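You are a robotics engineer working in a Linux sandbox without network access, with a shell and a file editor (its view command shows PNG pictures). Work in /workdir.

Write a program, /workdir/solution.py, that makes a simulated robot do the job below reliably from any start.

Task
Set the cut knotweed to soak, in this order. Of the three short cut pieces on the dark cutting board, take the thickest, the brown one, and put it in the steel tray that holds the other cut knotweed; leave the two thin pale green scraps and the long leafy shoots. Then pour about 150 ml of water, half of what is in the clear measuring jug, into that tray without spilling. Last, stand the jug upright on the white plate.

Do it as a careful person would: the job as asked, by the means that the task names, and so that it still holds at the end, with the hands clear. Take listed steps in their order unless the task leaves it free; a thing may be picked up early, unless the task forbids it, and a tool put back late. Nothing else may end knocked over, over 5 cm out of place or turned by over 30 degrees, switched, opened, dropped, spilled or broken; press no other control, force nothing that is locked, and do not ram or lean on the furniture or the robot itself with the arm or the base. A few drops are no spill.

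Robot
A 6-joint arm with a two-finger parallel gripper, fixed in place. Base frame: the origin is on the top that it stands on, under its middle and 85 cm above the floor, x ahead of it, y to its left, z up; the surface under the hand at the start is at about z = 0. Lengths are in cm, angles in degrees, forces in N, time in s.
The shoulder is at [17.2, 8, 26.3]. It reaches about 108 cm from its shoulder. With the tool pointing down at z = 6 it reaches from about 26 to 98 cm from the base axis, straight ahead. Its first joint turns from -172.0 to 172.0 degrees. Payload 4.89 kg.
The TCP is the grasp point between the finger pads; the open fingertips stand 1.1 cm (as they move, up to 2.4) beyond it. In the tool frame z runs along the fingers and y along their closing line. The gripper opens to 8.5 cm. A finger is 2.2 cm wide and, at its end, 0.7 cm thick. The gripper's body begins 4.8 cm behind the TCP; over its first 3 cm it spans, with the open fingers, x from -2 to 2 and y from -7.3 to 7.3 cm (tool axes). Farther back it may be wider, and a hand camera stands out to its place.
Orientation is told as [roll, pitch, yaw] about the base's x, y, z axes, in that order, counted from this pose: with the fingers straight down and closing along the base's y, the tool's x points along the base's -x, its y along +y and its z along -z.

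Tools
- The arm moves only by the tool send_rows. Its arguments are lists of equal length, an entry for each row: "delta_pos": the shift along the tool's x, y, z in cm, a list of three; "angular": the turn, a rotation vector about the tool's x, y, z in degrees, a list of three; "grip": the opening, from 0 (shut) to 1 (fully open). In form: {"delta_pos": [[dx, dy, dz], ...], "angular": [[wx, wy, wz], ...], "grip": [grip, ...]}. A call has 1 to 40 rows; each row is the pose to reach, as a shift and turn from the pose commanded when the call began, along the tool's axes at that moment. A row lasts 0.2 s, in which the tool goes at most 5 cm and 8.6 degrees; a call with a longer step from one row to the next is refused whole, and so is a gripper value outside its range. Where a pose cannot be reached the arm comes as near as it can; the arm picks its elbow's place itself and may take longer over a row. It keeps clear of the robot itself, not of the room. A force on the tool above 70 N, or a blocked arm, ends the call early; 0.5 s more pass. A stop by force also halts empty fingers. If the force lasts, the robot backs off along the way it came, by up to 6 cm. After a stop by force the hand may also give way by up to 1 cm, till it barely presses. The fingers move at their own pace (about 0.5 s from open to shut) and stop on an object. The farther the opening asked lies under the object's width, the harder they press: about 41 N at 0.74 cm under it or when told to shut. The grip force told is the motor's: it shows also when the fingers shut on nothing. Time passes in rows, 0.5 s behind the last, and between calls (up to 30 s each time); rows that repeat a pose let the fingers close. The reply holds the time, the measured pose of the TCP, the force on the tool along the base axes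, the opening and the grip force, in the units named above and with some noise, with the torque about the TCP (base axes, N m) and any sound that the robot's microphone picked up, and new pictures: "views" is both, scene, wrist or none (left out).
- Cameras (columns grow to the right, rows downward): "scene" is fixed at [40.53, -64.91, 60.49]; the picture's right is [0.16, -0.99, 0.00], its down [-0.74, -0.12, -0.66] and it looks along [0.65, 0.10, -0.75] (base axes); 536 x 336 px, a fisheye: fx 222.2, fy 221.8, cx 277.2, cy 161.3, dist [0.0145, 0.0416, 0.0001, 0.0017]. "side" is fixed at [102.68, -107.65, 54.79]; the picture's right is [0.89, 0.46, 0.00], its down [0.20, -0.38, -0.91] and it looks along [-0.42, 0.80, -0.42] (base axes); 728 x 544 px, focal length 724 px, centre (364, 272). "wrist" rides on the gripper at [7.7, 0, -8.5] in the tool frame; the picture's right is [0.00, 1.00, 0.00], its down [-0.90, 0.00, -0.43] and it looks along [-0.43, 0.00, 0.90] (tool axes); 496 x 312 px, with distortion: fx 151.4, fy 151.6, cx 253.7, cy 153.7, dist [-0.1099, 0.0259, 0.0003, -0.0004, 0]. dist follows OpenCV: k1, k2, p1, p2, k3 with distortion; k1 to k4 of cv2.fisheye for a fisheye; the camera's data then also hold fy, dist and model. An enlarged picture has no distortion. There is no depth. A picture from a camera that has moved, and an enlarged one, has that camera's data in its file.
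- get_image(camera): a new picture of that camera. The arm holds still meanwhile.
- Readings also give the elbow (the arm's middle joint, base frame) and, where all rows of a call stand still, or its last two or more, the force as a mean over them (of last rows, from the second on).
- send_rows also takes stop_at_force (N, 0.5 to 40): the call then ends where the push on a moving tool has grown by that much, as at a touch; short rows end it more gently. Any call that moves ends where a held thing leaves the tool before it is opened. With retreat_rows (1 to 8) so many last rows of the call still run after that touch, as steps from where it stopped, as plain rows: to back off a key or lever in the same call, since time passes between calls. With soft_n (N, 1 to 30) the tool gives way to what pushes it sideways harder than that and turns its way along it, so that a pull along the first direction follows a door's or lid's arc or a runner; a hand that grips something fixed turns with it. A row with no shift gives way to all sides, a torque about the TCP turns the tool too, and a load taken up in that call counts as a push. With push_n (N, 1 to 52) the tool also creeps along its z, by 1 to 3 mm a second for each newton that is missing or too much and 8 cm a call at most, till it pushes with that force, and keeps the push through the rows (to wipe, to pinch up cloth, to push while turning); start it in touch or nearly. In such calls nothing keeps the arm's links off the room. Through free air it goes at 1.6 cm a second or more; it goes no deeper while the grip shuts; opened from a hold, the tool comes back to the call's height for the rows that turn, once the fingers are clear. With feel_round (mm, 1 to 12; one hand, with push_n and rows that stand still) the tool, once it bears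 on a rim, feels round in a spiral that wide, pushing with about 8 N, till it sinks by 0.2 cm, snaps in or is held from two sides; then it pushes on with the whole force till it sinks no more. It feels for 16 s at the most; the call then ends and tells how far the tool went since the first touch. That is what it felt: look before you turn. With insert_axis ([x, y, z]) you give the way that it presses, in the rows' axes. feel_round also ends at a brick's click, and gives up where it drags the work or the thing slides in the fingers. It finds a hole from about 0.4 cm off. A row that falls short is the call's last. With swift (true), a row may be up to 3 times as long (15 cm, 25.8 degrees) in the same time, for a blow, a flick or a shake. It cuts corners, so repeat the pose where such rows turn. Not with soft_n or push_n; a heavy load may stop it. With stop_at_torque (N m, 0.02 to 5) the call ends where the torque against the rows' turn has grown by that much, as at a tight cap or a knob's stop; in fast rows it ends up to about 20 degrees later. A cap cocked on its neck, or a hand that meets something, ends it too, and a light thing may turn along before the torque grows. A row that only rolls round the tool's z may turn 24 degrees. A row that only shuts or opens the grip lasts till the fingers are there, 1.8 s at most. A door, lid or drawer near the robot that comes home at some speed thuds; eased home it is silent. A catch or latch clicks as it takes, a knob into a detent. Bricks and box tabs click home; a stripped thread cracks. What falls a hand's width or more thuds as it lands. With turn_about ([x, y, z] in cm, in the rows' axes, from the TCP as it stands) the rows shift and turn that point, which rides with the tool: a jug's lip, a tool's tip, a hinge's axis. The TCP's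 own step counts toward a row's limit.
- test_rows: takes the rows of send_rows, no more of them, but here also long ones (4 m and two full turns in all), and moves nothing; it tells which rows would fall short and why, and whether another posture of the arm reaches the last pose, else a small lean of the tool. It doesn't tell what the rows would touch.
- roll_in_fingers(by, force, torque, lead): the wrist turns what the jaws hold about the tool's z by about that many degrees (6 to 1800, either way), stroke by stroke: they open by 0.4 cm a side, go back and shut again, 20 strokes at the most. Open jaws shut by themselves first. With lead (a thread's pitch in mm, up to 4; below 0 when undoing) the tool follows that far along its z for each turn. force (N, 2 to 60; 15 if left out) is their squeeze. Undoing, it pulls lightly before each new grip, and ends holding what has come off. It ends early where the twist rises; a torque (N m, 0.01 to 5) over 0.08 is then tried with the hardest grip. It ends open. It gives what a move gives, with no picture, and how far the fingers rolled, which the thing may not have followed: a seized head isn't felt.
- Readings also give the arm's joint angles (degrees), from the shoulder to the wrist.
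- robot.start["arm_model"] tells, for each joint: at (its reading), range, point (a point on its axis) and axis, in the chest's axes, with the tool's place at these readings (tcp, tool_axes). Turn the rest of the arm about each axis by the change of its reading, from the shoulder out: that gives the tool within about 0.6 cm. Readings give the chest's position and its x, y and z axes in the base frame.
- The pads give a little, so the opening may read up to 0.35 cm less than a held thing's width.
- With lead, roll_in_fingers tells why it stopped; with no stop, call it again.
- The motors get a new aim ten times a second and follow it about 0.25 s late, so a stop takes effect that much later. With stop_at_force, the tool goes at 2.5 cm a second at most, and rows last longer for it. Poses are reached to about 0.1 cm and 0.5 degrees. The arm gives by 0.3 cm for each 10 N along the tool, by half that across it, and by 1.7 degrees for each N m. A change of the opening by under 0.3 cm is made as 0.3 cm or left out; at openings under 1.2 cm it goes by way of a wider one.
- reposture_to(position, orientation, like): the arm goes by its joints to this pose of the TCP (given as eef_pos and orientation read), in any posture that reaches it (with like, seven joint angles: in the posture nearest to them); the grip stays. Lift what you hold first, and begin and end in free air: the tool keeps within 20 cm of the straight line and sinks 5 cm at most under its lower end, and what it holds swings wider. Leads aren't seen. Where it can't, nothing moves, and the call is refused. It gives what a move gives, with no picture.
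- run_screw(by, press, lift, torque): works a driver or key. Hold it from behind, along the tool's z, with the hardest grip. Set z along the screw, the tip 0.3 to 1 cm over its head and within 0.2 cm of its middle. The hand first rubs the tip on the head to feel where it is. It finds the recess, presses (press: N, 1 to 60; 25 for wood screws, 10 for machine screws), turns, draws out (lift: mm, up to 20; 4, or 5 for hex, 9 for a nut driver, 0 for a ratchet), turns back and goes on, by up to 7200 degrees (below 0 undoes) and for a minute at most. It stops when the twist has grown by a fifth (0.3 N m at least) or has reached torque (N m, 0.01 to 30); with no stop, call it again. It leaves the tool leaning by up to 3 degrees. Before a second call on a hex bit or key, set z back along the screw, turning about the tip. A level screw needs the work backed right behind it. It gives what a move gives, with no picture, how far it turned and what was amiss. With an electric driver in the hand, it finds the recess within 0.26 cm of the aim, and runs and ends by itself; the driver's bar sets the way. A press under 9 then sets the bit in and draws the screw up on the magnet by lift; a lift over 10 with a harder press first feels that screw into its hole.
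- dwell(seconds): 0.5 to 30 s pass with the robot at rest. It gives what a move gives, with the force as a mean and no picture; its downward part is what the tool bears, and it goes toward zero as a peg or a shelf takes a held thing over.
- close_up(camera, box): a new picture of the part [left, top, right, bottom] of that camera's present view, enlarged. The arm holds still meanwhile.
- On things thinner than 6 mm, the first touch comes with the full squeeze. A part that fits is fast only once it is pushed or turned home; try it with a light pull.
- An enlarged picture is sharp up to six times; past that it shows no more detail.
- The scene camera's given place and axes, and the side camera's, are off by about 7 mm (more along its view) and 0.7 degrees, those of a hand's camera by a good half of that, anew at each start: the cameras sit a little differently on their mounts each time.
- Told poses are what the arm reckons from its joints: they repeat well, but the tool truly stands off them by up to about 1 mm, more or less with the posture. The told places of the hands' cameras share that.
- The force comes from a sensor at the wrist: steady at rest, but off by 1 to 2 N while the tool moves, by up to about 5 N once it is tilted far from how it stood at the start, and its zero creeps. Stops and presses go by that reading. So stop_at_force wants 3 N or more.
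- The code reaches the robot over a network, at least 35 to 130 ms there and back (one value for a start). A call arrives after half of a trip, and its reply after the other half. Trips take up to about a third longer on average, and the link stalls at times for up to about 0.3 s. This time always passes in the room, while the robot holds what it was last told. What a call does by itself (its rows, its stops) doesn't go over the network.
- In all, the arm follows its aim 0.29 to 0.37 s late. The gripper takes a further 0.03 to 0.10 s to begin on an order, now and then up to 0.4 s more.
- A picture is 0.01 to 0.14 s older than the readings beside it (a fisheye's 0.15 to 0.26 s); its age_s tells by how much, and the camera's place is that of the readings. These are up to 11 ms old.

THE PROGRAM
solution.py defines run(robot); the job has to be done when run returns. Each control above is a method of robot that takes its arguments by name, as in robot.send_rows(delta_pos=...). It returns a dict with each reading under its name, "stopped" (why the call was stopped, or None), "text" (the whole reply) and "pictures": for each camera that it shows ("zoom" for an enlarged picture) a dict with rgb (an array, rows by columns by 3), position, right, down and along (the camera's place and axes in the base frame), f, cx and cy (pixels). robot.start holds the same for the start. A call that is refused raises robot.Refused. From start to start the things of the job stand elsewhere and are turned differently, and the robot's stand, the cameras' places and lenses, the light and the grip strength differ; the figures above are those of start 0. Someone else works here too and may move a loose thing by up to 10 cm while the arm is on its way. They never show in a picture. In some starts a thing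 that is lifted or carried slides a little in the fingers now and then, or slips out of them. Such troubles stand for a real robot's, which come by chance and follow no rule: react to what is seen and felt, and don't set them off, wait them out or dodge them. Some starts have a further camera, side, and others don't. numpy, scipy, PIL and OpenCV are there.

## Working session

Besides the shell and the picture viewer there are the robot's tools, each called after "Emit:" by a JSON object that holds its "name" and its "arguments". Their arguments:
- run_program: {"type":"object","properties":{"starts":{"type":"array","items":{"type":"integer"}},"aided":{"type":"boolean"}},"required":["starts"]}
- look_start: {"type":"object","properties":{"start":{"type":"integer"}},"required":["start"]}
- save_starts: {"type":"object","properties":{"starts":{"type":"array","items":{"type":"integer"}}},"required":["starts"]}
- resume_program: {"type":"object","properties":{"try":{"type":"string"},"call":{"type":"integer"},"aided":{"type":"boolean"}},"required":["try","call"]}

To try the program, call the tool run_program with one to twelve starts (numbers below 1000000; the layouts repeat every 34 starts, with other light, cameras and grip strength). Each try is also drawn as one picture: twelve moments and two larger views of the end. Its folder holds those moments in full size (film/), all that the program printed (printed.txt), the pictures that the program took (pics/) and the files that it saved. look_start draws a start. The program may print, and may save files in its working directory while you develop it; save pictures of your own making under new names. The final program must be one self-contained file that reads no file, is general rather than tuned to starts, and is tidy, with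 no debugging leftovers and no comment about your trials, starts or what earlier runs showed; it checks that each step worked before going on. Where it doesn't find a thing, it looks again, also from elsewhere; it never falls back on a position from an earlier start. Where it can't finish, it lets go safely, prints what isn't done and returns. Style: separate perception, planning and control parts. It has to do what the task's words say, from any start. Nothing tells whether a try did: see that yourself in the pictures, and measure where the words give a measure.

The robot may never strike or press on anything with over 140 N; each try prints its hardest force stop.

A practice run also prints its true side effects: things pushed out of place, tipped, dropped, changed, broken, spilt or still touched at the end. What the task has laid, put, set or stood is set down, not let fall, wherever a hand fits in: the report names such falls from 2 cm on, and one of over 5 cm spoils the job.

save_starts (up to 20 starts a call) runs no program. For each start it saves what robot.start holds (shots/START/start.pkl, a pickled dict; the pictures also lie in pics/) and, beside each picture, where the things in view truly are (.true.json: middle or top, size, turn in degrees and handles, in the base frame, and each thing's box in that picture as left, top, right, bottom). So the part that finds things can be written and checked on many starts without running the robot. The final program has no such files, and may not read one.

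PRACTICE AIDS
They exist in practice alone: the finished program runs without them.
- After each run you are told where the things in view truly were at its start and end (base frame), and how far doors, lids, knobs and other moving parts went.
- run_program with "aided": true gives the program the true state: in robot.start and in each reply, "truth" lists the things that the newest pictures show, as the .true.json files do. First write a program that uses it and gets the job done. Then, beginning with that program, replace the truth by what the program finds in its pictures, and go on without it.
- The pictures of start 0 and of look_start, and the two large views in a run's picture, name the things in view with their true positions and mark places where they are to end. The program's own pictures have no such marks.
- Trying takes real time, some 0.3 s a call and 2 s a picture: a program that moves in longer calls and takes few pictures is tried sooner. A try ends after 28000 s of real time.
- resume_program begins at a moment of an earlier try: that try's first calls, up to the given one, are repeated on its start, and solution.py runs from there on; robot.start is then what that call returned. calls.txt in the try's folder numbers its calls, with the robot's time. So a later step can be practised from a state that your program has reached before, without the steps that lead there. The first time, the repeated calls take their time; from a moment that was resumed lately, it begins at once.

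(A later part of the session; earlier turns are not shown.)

View /workdir/runs/034_start82/film.png

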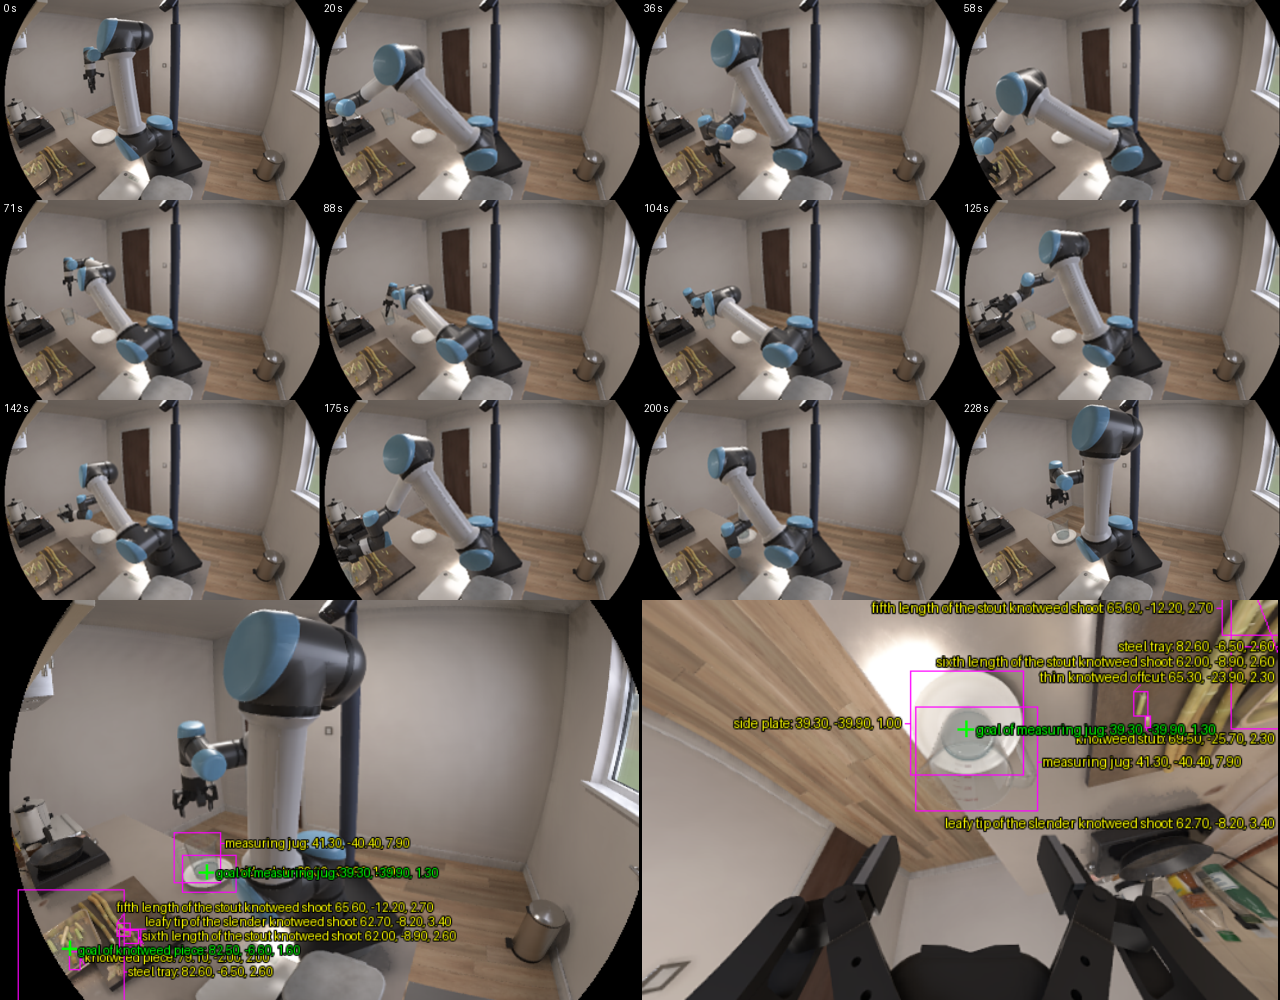

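Emit:
{"name": "run_program", "arguments": {"starts": [91,92,93,94,95,96,97,98,99,100,101,102]}}

```text
start 91: the program ran to its end; ended at 198 s after 79 calls; force stops 0; side effects: none; picture: runs/035_start91/film.png
truly, at the start (base frame, cm): knotweed piece middle [69.3, -35.4, 2.6], turned 102.0 degrees; steel tray middle [82.6, -6.6, 2.6], turned -53.0 degrees; measuring jug middle [74.4, -75.6, 7.3], turned 41.0 degrees; side plate middle [53.8, -54.8, 1.0], turned -133.0 degrees; thin knotweed offcut middle [65.3, -23.9, 2.3], turned 126.0 degrees; leafy tip of the slender knotweed shoot middle [62.7, -8.2, 3.4], turned 159.0 degrees; sixth length of the stout knotweed shoot middle [62.0, -8.9, 2.6], turned 136.0 degrees; leafy tip of the stout knotweed shoot middle [58.7, -4.5, 2.8], turned 134.0 degrees; fifth length of the stout knotweed shoot middle [65.6, -12.2, 2.7], turned 140.0 degrees; knotweed stub middle [69.5, -25.7, 2.3], turned 143.0 degrees; sixth length of the slender knotweed shoot middle [65.8, -10.0, 2.6], turned 152.0 degrees; fourth length of the stout knotweed shoot middle [69.0, -15.4, 2.8], turned 133.0 degrees; cutting board middle [68.0, -17.7, 1.0], turned -51.0 degrees; fifth length of the slender knotweed shoot middle [67.5, -11.3, 2.5], turned 135.0 degrees; fourth length of the slender knotweed shoot middle [69.6, -13.4, 2.5], turned 135.0 degrees; third length of the stout knotweed shoot middle [72.3, -19.2, 2.8], turned 130.0 degrees
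truly, at the end (base frame, cm): knotweed piece middle [79.2, -1.9, 2.0], turned -51.0 degrees; steel tray middle [82.6, -6.6, 2.6], turned -52.0 degrees; measuring jug middle [55.3, -54.2, 7.9], turned 29.0 degrees; side plate middle [53.8, -54.8, 1.0], turned -133.0 degrees; thin knotweed offcut middle [65.3, -23.9, 2.3], turned 126.0 degrees; knotweed stub middle [69.5, -25.7, 2.3], turned 143.0 degrees
truly, parts that move: induction plate heat dial turns from 210 (shut) to 0 (open) degrees: 210 at the start, 210 to 210 on the way, 210 at the end; top larder cabinet drawer slides from 0 (shut) to 495 (open) mm: 0 at the start, 0 to 0 on the way, 0 at the end
Done. About 142 ml are left in the jug.

start 92: the program ran to its end; ended at 228 s after 97 calls; force stops 0; side effects: none; picture: runs/035_start92/film.png
truly, at the start (base frame, cm): knotweed piece middle [56.3, -21.0, 2.6], turned -22.0 degrees; steel tray middle [79.0, -3.0, 2.6], turned -52.0 degrees; measuring jug middle [65.8, -64.4, 7.3], turned 116.0 degrees; side plate middle [34.7, -34.6, 1.0], turned -33.0 degrees; thin knotweed offcut middle [61.8, -20.4, 2.3], turned 126.0 degrees; knotweed stub middle [65.9, -22.1, 2.3], turned 143.0 degrees
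truly, at the end (base frame, cm): knotweed piece middle [75.5, 1.4, 2.0], turned -53.0 degrees; steel tray middle [79.1, -3.0, 2.6], turned -52.0 degrees; measuring jug middle [36.2, -34.2, 7.9], turned 13.0 degrees; side plate middle [34.7, -34.6, 1.0], turned -33.0 degrees; thin knotweed offcut middle [61.8, -20.4, 2.3], turned 126.0 degrees; knotweed stub middle [65.9, -22.1, 2.3], turned 143.0 degrees; sixth length of the stout knotweed shoot middle [58.5, -5.4, 2.6], turned 136.0 degrees; leafy tip of the slender knotweed shoot middle [59.1, -4.7, 3.4], turned 159.0 degrees; fifth length of the stout knotweed shoot middle [62.1, -8.7, 2.7], turned 140.0 degrees; cutting board middle [64.4, -14.2, 1.0], turned -51.0 degrees; leafy tip of the stout knotweed shoot middle [55.1, -1.0, 2.8], turned 134.0 degrees; fourth length of the stout knotweed shoot middle [65.5, -11.8, 2.8], turned 133.0 degrees; sixth length of the slender knotweed shoot middle [62.3, -6.5, 2.6], turned 152.0 degrees; fifth length of the slender knotweed shoot middle [63.9, -7.7, 2.5], turned 135.0 degrees; third length of the stout knotweed shoot middle [68.8, -15.7, 2.8], turned 130.0 degrees; fourth length of the slender knotweed shoot middle [66.0, -9.9, 2.5], turned 135.0 degrees
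truly, parts that move: induction plate heat dial turns from 210 (shut) to 0 (open) degrees: 210 at the start, 210 to 210 on the way, 210 at the end
Done. About 153 ml are left in the jug.

start 93: the program ran to its end; ended at 236 s after 97 calls; force stops 0; side effects: none; picture: runs/035_start93/film.png
truly, at the start (base frame, cm): knotweed piece middle [75.7, -30.7, 2.6], turned 123.0 degrees; steel tray middle [82.6, -6.6, 2.6], turned -52.0 degrees; measuring jug middle [71.4, -72.5, 7.3], turned -112.0 degrees; side plate middle [43.0, -46.5, 1.0], turned 49.0 degrees; leafy tip of the stout knotweed shoot middle [58.7, -4.5, 2.8], turned 134.0 degrees; leafy tip of the slender knotweed shoot middle [62.7, -8.2, 3.4], turned 159.0 degrees; sixth length of the stout knotweed shoot middle [62.0, -8.9, 2.6], turned 136.0 degrees; kitchen scale tare button middle [26.1, 0.6, 1.9], slid to -0.0 (shut 0.0, open 0.2); thin knotweed offcut middle [65.3, -23.9, 2.3], turned 126.0 degrees; fifth length of the stout knotweed shoot middle [65.6, -12.2, 2.7], turned 140.0 degrees; sixth length of the slender knotweed shoot middle [65.8, -10.0, 2.6], turned 152.0 degrees; fifth length of the slender knotweed shoot middle [67.5, -11.3, 2.5], turned 135.0 degrees; fourth length of the stout knotweed shoot middle [69.0, -15.3, 2.8], turned 133.0 degrees; cutting board middle [68.0, -17.7, 1.0], turned -51.0 degrees; fourth length of the split knotweed shoot middle [66.9, -5.9, 2.5], turned 123.0 degrees; fourth length of the slender knotweed shoot middle [69.6, -13.4, 2.5], turned 135.0 degrees
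truly, at the end (base frame, cm): knotweed piece middle [78.9, -2.2, 2.0], turned -53.0 degrees; steel tray middle [82.6, -6.5, 2.6], turned -52.0 degrees; measuring jug middle [44.6, -46.0, 7.9], turned 28.0 degrees; side plate middle [43.0, -46.5, 1.0], turned 49.0 degrees; thin knotweed offcut middle [65.3, -23.9, 2.3], turned 126.0 degrees; knotweed stub middle [69.5, -25.7, 2.3], turned 143.0 degrees
truly, parts that move: kitchen scale tare button slides from 0 (shut) to 2 (open) mm: -0 at the start, -0 to -0 on the way, -0 at the end; induction plate heat dial turns from 210 (shut) to 0 (open) degrees: 210 at the start, 210 to 210 on the way, 210 at the end
Done. About 143 ml are left in the jug.

start 94: the program ran to its end; ended at 237 s after 96 calls; force stops 0; side effects: none; picture: runs/035_start94/film.png
truly, at the start (base frame, cm): knotweed piece middle [58.1, -22.5, 2.6], turned -41.0 degrees; steel tray middle [79.0, -3.1, 2.6], turned -53.0 degrees; measuring jug middle [72.5, -66.3, 7.3], turned -130.0 degrees; side plate middle [50.4, -44.5, 1.0], turned 83.0 degrees
truly, at the end (base frame, cm): knotweed piece middle [75.5, 1.3, 2.0], turned -52.0 degrees; steel tray middle [79.1, -3.0, 2.6], turned -52.0 degrees; measuring jug middle [51.6, -43.7, 7.9], turned 37.0 degrees; side plate middle [50.4, -44.5, 1.0], turned 83.0 degrees; thin knotweed offcut middle [61.8, -20.4, 2.3], turned 126.0 degrees; knotweed stub middle [65.9, -22.2, 2.3], turned 143.0 degrees; second length of the stout knotweed shoot middle [72.1, -19.9, 2.8], turned 127.0 degrees; cutting board middle [64.4, -14.2, 1.0], turned -51.0 degrees; third length of the stout knotweed shoot middle [68.8, -15.7, 2.8], turned 130.0 degrees; fourth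 length of the stout knotweed shoot middle [65.5, -11.8, 2.8], turned 133.0 degrees; butt end of the stout knotweed shoot middle [77.3, -25.1, 2.8], turned 141.0 degrees; second length of the slender knotweed shoot middle [73.2, -18.1, 2.7], turned 131.0 degrees; fifth length of the stout knotweed shoot middle [62.1, -8.7, 2.7], turned 140.0 degrees; third length of the slender knotweed shoot middle [69.1, -13.3, 2.6], turned 130.0 degrees
truly, parts that move: induction plate heat dial turns from 210 (shut) to 0 (open) degrees: 210 at the start, 210 to 210 on the way, 210 at the end
Done. About 147 ml are left in the jug.

start 95: the program ran to its end; ended at 236 s after 97 calls; force stops 0; side effects: none; picture: runs/035_start95/film.png
truly, at the start (base frame, cm): knotweed piece middle [46.2, -8.5, 2.6], turned -11.0 degrees; steel tray middle [79.0, -3.0, 2.6], turned -52.0 degrees; measuring jug middle [69.3, -70.1, 7.3], turned -86.0 degrees; side plate middle [35.9, -35.4, 1.0], turned -125.0 degrees; leafy tip of the slender knotweed shoot middle [59.1, -4.7, 3.4], turned 159.0 degrees; fifth length of the stout knotweed shoot middle [62.1, -8.7, 2.7], turned 140.0 degrees; fourth length of the stout knotweed shoot middle [65.5, -11.8, 2.8], turned 133.0 degrees; sixth length of the stout knotweed shoot middle [58.5, -5.4, 2.6], turned 136.0 degrees; fifth length of the slender knotweed shoot middle [63.9, -7.7, 2.5], turned 135.0 degrees; fourth length of the slender knotweed shoot middle [66.0, -9.9, 2.5], turned 135.0 degrees; third length of the split knotweed shoot middle [67.0, -7.0, 2.6], turned 131.0 degrees; fourth length of the split knotweed shoot middle [63.3, -2.4, 2.5], turned 123.0 degrees; third length of the stout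 knotweed shoot middle [68.8, -15.6, 2.8], turned 130.0 degrees; third length of the slender knotweed shoot middle [69.1, -13.3, 2.6], turned 130.0 degrees; leafy tip of the stout knotweed shoot middle [55.1, -1.0, 2.8], turned 134.0 degrees; thin knotweed offcut middle [61.8, -20.4, 2.3], turned 126.0 degrees
truly, at the end (base frame, cm): knotweed piece middle [75.6, 1.4, 2.0], turned -52.0 degrees; steel tray middle [79.1, -3.0, 2.6], turned -52.0 degrees; measuring jug middle [37.5, -35.1, 7.9], turned 13.0 degrees; side plate middle [35.9, -35.4, 1.0], turned -125.0 degrees; thin knotweed offcut middle [61.8, -20.4, 2.3], turned 126.0 degrees; sixth length of the stout knotweed shoot middle [58.5, -5.4, 2.6], turned 136.0 degrees; fifth length of the stout knotweed shoot middle [62.1, -8.7, 2.7], turned 140.0 degrees; leafy tip of the slender knotweed shoot middle [59.1, -4.7, 3.4], turned 159.0 degrees; cutting board middle [64.4, -14.2, 1.0], turned -51.0 degrees; fourth length of the stout knotweed shoot middle [65.5, -11.8, 2.8], turned 133.0 degrees; leafy tip of the stout knotweed shoot middle [55.1, -1.0, 2.8], turned 134.0 degrees; third length of the stout knotweed shoot middle [68.8, -15.7, 2.8], turned 130.0 degrees; second length of the stout knotweed shoot middle [72.1, -19.8, 2.8], turned 127.0 degrees
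truly, parts that move: induction plate heat dial turns from 210 (shut) to 0 (open) degrees: 210 at the start, 210 to 210 on the way, 210 at the end; top larder cabinet drawer slides from 0 (shut) to 495 (open) mm: 0 at the start, 0 to 0 on the way, 0 at the end
Done. About 151 ml are left in the jug.

start 96: the program ran to its end; ended at 221 s after 96 calls; force stops 0; side effects: none; picture: runs/035_start96/film.png
truly, at the start (base frame, cm): knotweed piece middle [53.4, -17.6, 2.6], turned 58.0 degrees; steel tray middle [82.6, -6.6, 2.6], turned -52.0 degrees; measuring jug middle [64.3, -64.3, 7.3], turned -45.0 degrees; side plate middle [38.1, -35.2, 1.0], turned -46.0 degrees
truly, at the end (base frame, cm): knotweed piece middle [81.7, -0.5, 1.6], turned -58.0 degrees; steel tray middle [82.6, -6.5, 2.6], turned -52.0 degrees; measuring jug middle [39.3, -34.5, 7.9], turned 16.0 degrees; side plate middle [38.1, -35.2, 1.0], turned -46.0 degrees; thin knotweed offcut middle [65.3, -23.9, 2.3], turned 126.0 degrees
truly, parts that move: induction plate heat dial turns from 210 (shut) to 0 (open) degrees: 210 at the start, 210 to 210 on the way, 210 at the end; kitchen scale tare button slides from 0 (shut) to 2 (open) mm: -0 at the start, -0 to -0 on the way, -0 at the end
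Done. About 146 ml are left in the jug.

start 97: the program ran to its end; ended at 235 s after 98 calls; force stops 0; side effects: none; picture: runs/035_start97/film.png
truly, at the start (base frame, cm): knotweed piece middle [77.1, -35.5, 2.6], turned -154.0 degrees; steel tray middle [82.6, -6.6, 2.6], turned -52.0 degrees; measuring jug middle [76.5, -65.6, 7.3], turned -145.0 degrees; side plate middle [48.6, -41.6, 1.0], turned -53.0 degrees; leafy tip of the slender knotweed shoot middle [62.7, -8.2, 3.4], turned 159.0 degrees; leafy tip of the stout knotweed shoot middle [58.7, -4.5, 2.8], turned 134.0 degrees; thin knotweed offcut middle [65.3, -23.9, 2.3], turned 126.0 degrees; sixth length of the stout knotweed shoot middle [62.0, -8.9, 2.6], turned 136.0 degrees; fifth length of the stout knotweed shoot middle [65.6, -12.2, 2.7], turned 140.0 degrees
truly, at the end (base frame, cm): knotweed piece middle [79.0, -2.1, 2.0], turned 127.0 degrees; steel tray middle [82.6, -6.5, 2.6], turned -52.0 degrees; measuring jug middle [50.0, -40.9, 7.9], turned 37.0 degrees; side plate middle [48.6, -41.6, 1.0], turned -53.0 degrees; thin knotweed offcut middle [65.3, -23.9, 2.3], turned 126.0 degrees; knotweed stub middle [69.5, -25.7, 2.3], turned 143.0 degrees; cutting board middle [68.0, -17.7, 1.0], turned -51.0 degrees; fifth length of the stout knotweed shoot middle [65.6, -12.2, 2.7], turned 140.0 degrees; fourth length of the stout knotweed shoot middle [69.0, -15.3, 2.8], turned 133.0 degrees; third length of the stout knotweed shoot middle [72.3, -19.2, 2.8], turned 130.0 degrees; sixth length of the stout knotweed shoot middle [62.0, -8.9, 2.6], turned 136.0 degrees; leafy tip of the slender knotweed shoot middle [62.7, -8.2, 3.4], turned 159.0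 degrees; second length of the stout knotweed shoot middle [75.6, -23.4, 2.8], turned 127.0 degrees; sixth length of the slender knotweed shoot middle [65.8, -10.0, 2.6], turned 152.0 degrees; fourth length of the slender knotweed shoot middle [69.6, -13.4, 2.5], turned 135.0 degrees; fifth length of the slender knotweed shoot middle [67.5, -11.3, 2.5], turned 135.0 degrees
truly, parts that move: induction plate heat dial turns from 210 (shut) to 0 (open) degrees: 210 at the start, 210 to 210 on the way, 210 at the end
Done. About 151 ml are left in the jug.

start 98: the program ran to its end; ended at 223 s after 95 calls; force stops 0; side effects: none; picture: runs/035_start98/film.png
truly, at the start (base frame, cm): knotweed piece middle [69.8, -36.2, 2.6], turned 28.0 degrees; steel tray middle [79.0, -3.0, 2.6], turned -52.0 degrees; measuring jug middle [60.4, -52.2, 7.3], turned -72.0 degrees; side plate middle [42.2, -36.5, 1.0], turned 145.0 degrees
truly, at the end (base frame, cm): knotweed piece middle [75.7, 1.4, 2.0], turned -51.0 degrees; steel tray middle [79.1, -3.0, 2.6], turned -52.0 degrees; measuring jug middle [43.5, -36.1, 7.9], turned 23.0 degrees; side plate middle [42.2, -36.5, 1.0], turned 145.0 degrees; thin knotweed offcut middle [61.8, -20.4, 2.3], turned 126.0 degrees; knotweed stub middle [65.9, -22.1, 2.3], turned 143.0 degrees; cutting board middle [64.4, -14.2, 1.0], turned -51.0 degrees
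truly, parts that move: induction plate heat dial turns from 210 (shut) to 0 (open) degrees: 210 at the start, 210 to 210 on the way, 210 at the end
Done. About 147 ml are left in the jug.

start 99: the program ran to its end; ended at 226 s after 96 calls; force stops 0; side effects: none; picture: runs/035_start99/film.png
truly, at the start (base frame, cm): knotweed piece middle [69.2, -28.1, 2.6], turned 1.0 degrees; steel tray middle [79.0, -3.1, 2.6], turned -53.0 degrees; measuring jug middle [69.1, -59.4, 7.3], turned 131.0 degrees; side plate middle [37.0, -33.6, 1.0], turned 120.0 degrees; dish cloth middle [42.7, 25.0, 1.2], its own corners [[42.2, 34.9, 0.1], [50.4, 26.3, 2.3], [51.9, 20.9, 0.1], [40.4, 23.7, 1.2]], 50% lying open; leafy tip of the split knotweed shoot middle [60.2, 5.1, 2.9], turned 112.0 degrees; leafy tip of the stout knotweed shoot middle [55.1, -1.0, 2.8], turned 134.0 degrees; kitchen scale middle [24.7, 14.1, 0.9], turned -45.0 degrees; fifth length of the split knotweed shoot middle [61.6, 0.6, 2.4], turned 113.0 degrees; leafy tip of the slender knotweed shoot middle [59.1, -4.7, 3.4], turned 159.0 degrees; kitchen scale tare button middle [22.6, 4.2, 1.9], slid to -0.0 (shut 0.0, open 0.2); sixth length of the stout knotweed shoot middle [58.5, -5.4, 2.6], turned 136.0 degrees; fourth length of the split knotweed shoot middle [63.3, -2.4, 2.5], turned 123.0 degrees; food waste caddy lid middle [8.4, 28.9, 15.6], turned to -0.0 degrees (shut 0.0, open 108.0); food waste caddy handle middle [13.8, 34.2, 11.5], turned to -94.0 degrees (shut -94.0, open 94.0)
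truly, at the end (base frame, cm): knotweed piece middle [75.4, 1.4, 2.0], turned -53.0 degrees; steel tray middle [79.1, -3.0, 2.6], turned -52.0 degrees; measuring jug middle [38.4, -33.3, 7.9], turned 12.0 degrees; side plate middle [37.0, -33.6, 1.0], turned 120.0 degrees; thin knotweed offcut middle [61.8, -20.4, 2.3], turned 126.0 degrees; knotweed stub middle [65.9, -22.2, 2.3], turned 143.0 degrees; sixth length of the stout knotweed shoot middle [58.5, -5.4, 2.6], turned 136.0 degrees; leafy tip of the slender knotweed shoot middle [59.1, -4.7, 3.4], turned 159.0 degrees; fifth length of the stout knotweed shoot middle [62.1, -8.7, 2.7], turned 140.0 degrees; cutting board middle [64.4, -14.2, 1.0], turned -51.0 degrees; leafy tip of the stout knotweed shoot middle [55.1, -1.0, 2.8], turned 134.0 degrees; fourth length of the stout knotweed shoot middle [65.5, -11.8, 2.8], turned 133.0 degrees; sixth length of the slender knotweed shoot middle [62.3, -6.5, 2.6], turned 152.0 degrees; fifth length of the slender knotweed shoot middle [63.9, -7.8, 2.5], turned 135.0 degrees; third length of the stout knotweed shoot middle [68.8, -15.7, 2.8], turned 130.0 degrees; fourth length of the slender knotweed shoot middle [66.0, -9.9, 2.5], turned 135.0 degrees
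truly, parts that move: kitchen scale tare button slides from 0 (shut) to 2 (open) mm: -0 at the start, -0 to -0 on the way, -0 at the end; food waste caddy lid turns from 0 (shut) to 108 (open) degrees: -0 at the start, -0 to -0 on the way, -0 at the end; food waste caddy handle turns from -94 (shut) to 94 (open) degrees: -94 at the start, -94 to -94 on the way, -94 at the end; induction plate heat dial turns from 210 (shut) to 0 (open) degrees: 210 at the start, 210 to 210 on the way, 210 at the end
Done. About 149 ml are left in the jug.

start 100: the program ran to its end; ended at 195 s after 78 calls; force stops 0; side effects: none; picture: runs/035_start100/film.png
truly, at the start (base frame, cm): knotweed piece middle [55.9, -17.3, 2.6], turned -34.0 degrees; steel tray middle [79.0, -3.1, 2.6], turned -53.0 degrees; measuring jug middle [69.4, -70.7, 7.3], turned 35.0 degrees; side plate middle [47.0, -46.2, 1.0], turned 129.0 degrees
truly, at the end (base frame, cm): knotweed piece middle [75.5, 1.4, 2.0], turned -52.0 degrees; steel tray middle [79.1, -3.0, 2.6], turned -52.0 degrees; measuring jug middle [48.1, -45.5, 7.9], turned 31.0 degrees; side plate middle [47.0, -46.2, 1.0], turned 129.0 degrees; thin knotweed offcut middle [61.8, -20.4, 2.3], turned 126.0 degrees; knotweed stub middle [65.9, -22.2, 2.3], turned 143.0 degrees
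truly, parts that move: induction plate heat dial turns from 210 (shut) to 0 (open) degrees: 210 at the start, 210 to 210 on the way, 210 at the end; top larder cabinet drawer slides from 0 (shut) to 495 (open) mm: 0 at the start, 0 to 0 on the way, 0 at the end
Done. About 155 ml are left in the jug.

start 101: the program ran to its end; ended at 238 s after 97 calls; force stops 0; side effects: none; picture: runs/035_start101/film.png
truly, at the start (base frame, cm): knotweed piece middle [54.6, -11.0, 2.6], turned -176.0 degrees; steel tray middle [82.6, -6.6, 2.6], turned -53.0 degrees; measuring jug middle [71.3, -61.8, 7.3], turned -161.0 degrees; side plate middle [40.0, -44.1, 1.0], turned 46.0 degrees; thin knotweed offcut middle [65.3, -23.9, 2.3], turned 126.0 degrees; knotweed stub middle [69.5, -25.7, 2.3], turned 143.0 degrees; third length of the stout knotweed shoot middle [72.3, -19.2, 2.8], turned 130.0 degrees; fourth length of the stout knotweed shoot middle [69.0, -15.4, 2.8], turned 133.0 degrees; cutting board middle [68.0, -17.7, 1.0], turned -51.0 degrees; second length of the stout knotweed shoot middle [75.6, -23.4, 2.8], turned 127.0 degrees; fifth length of the stout knotweed shoot middle [65.6, -12.2, 2.7], turned 140.0 degrees; third length of the slender knotweed shoot middle [72.7, -16.9, 2.6], turned 130.0 degrees; fourth length of the slender knotweed shoot middle [69.6, -13.4, 2.5], turned 135.0 degrees; second length of the slender knotweed shoot middle [76.8, -21.7, 2.7], turned 131.0 degrees; leafy tip of the slender knotweed shoot middle [62.7, -8.2, 3.4], turned 159.0 degrees; sixth length of the stout knotweed shoot middle [62.0, -8.9, 2.6], turned 136.0 degrees
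truly, at the end (base frame, cm): knotweed piece middle [79.0, -2.3, 2.1], turned 127.0 degrees; steel tray middle [82.6, -6.6, 2.6], turned -52.0 degrees; measuring jug middle [41.2, -43.7, 7.9], turned 20.0 degrees; side plate middle [40.0, -44.1, 1.0], turned 46.0 degrees; thin knotweed offcut middle [65.3, -23.9, 2.3], turned 126.0 degrees
truly, parts that move: induction plate heat dial turns from 210 (shut) to 0 (open) degrees: 210 at the start, 210 to 210 on the way, 210 at the end
Done. About 159 ml are left in the jug.

start 102: the program ran to its end; ended at 243 s after 97 calls; force stops 0; side effects: none; picture: runs/035_start102/film.png
truly, at the start (base frame, cm): knotweed piece middle [71.9, -26.2, 2.6], turned -68.0 degrees; steel tray middle [75.5, 0.5, 2.6], turned -53.0 degrees; measuring jug middle [71.5, -68.4, 7.3], turned -130.0 degrees; side plate middle [42.1, -41.0, 1.0], turned 87.0 degrees; thin knotweed offcut middle [58.2, -16.9, 2.3], turned 126.0 degrees; knotweed stub middle [62.4, -18.6, 2.3], turned 143.0 degrees; second length of the stout knotweed shoot middle [68.5, -16.3, 2.8], turned 127.0 degrees; third length of the stout knotweed shoot middle [65.2, -12.1, 2.8], turned 130.0 degrees; cutting board middle [60.9, -10.7, 1.0], turned -51.0 degrees; fourth length of the stout knotweed shoot middle [61.9, -8.3, 2.8], turned 133.0 degrees; second length of the slender knotweed shoot middle [69.7, -14.6, 2.7], turned 131.0 degrees; butt end of the stout knotweed shoot middle [73.8, -21.6, 2.8], turned 141.0 degrees; third length of the slender knotweed shoot middle [65.6, -9.8, 2.6], turned 130.0 degrees; fifth length of the stout knotweed shoot middle [58.5, -5.1, 2.7], turned 140.0 degrees; fourth length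 of the slender knotweed shoot middle [62.5, -6.4, 2.5], turned 135.0 degrees; butt end of the slender knotweed shoot middle [75.1, -20.1, 2.8], turned 140.0 degrees
truly, at the end (base frame, cm): knotweed piece middle [72.3, 4.5, 2.0], turned 128.0 degrees; steel tray middle [75.5, 0.5, 2.6], turned -52.0 degrees; measuring jug middle [43.6, -40.7, 7.9], turned 18.0 degrees; side plate middle [42.1, -41.0, 1.0], turned 87.0 degrees; thin knotweed offcut middle [58.2, -16.9, 2.3], turned 126.0 degrees; knotweed stub middle [62.4, -18.6, 2.3], turned 143.0 degrees; cutting board middle [60.9, -10.7, 1.0], turned -51.0 degrees
truly, parts that move: induction plate heat dial turns from 210 (shut) to 0 (open) degrees: 210 at the start, 210 to 210 on the way, 210 at the end
Done. About 152 ml are left in the jug.
```

```bash
cd /workdir && wc -l solution.py && cmp solution.py dev/final_v34.py && echo same && python3 -m py_compile solution.py && grep -n -i -E "open\(|truth|pickle|imwrite|np\.save|np\.load|\.json|start [0-9]|trial|debug" solution.py | head -20; ls runs | tail -30
```

```text
1686 solution.py
same
226:        def misses(trial):
228:                view.set_mount(trial)
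231:        def cost(trial):
232:            return np.r_[misses(trial).ravel(), 0.03 * trial]
302:def scores_of(score, trials):
303:    return np.concatenate([score(trials[k:k + 1000]) for k in range(0, len(trials), 1000)])
317:            trials = best + moves * steps / 2 ** level
318:            values = score(trials)
320:            best, value = trials[top], float(values[top])
448:def jug_evidence(edges, trials, parts):
450:    feet, axes = trials[:, None, [0, 1, 4]], Jug.rotations(trials)
459:                points, tangents = Jug.water_line(offsets[:, 0], trials[:, 3], spread)
472:    def score(trials):
473:        evidence = jug_evidence(edges, trials, weights)
492:    trials = grid(around(guess[0], 3.0, 0.3), around(guess[1], 3.0, 0.3), [0.0],
494:    values = scores_of(jug_score(edges, water=1.0), trials)
496:    tops = [climb(round_parts, trials[k], [0.2, 0.2, 0, 0.2, 0, 0, 0], 2) for k in np.argsort(-values)[:6]]
498:    trials = grid([x], [y], yaws, [water_level(edges, x, y, foot)], [foot], [0.0], [0.0])
499:    values = jug_score(edges, rim=1.5, handle=1.0)(trials)
501:    tops = [climb(whole_jug_score(edges), trials[k], [0.12, 0.12, 1.5, 0.12, 0, 0, 0], 3)
029_start110
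029_start57
029_start66
030_start66
031_start66
032_start66
033_start108
034_start80
034_start81
034_start82
034_start83
034_start84
034_start85
034_start86
034_start87
034_start88
034_start89
034_start90
035_start100
035_start101
035_start102
035_start91
035_start92
035_start93
035_start94
035_start95
035_start96
035_start97
035_start98
035_start99
```

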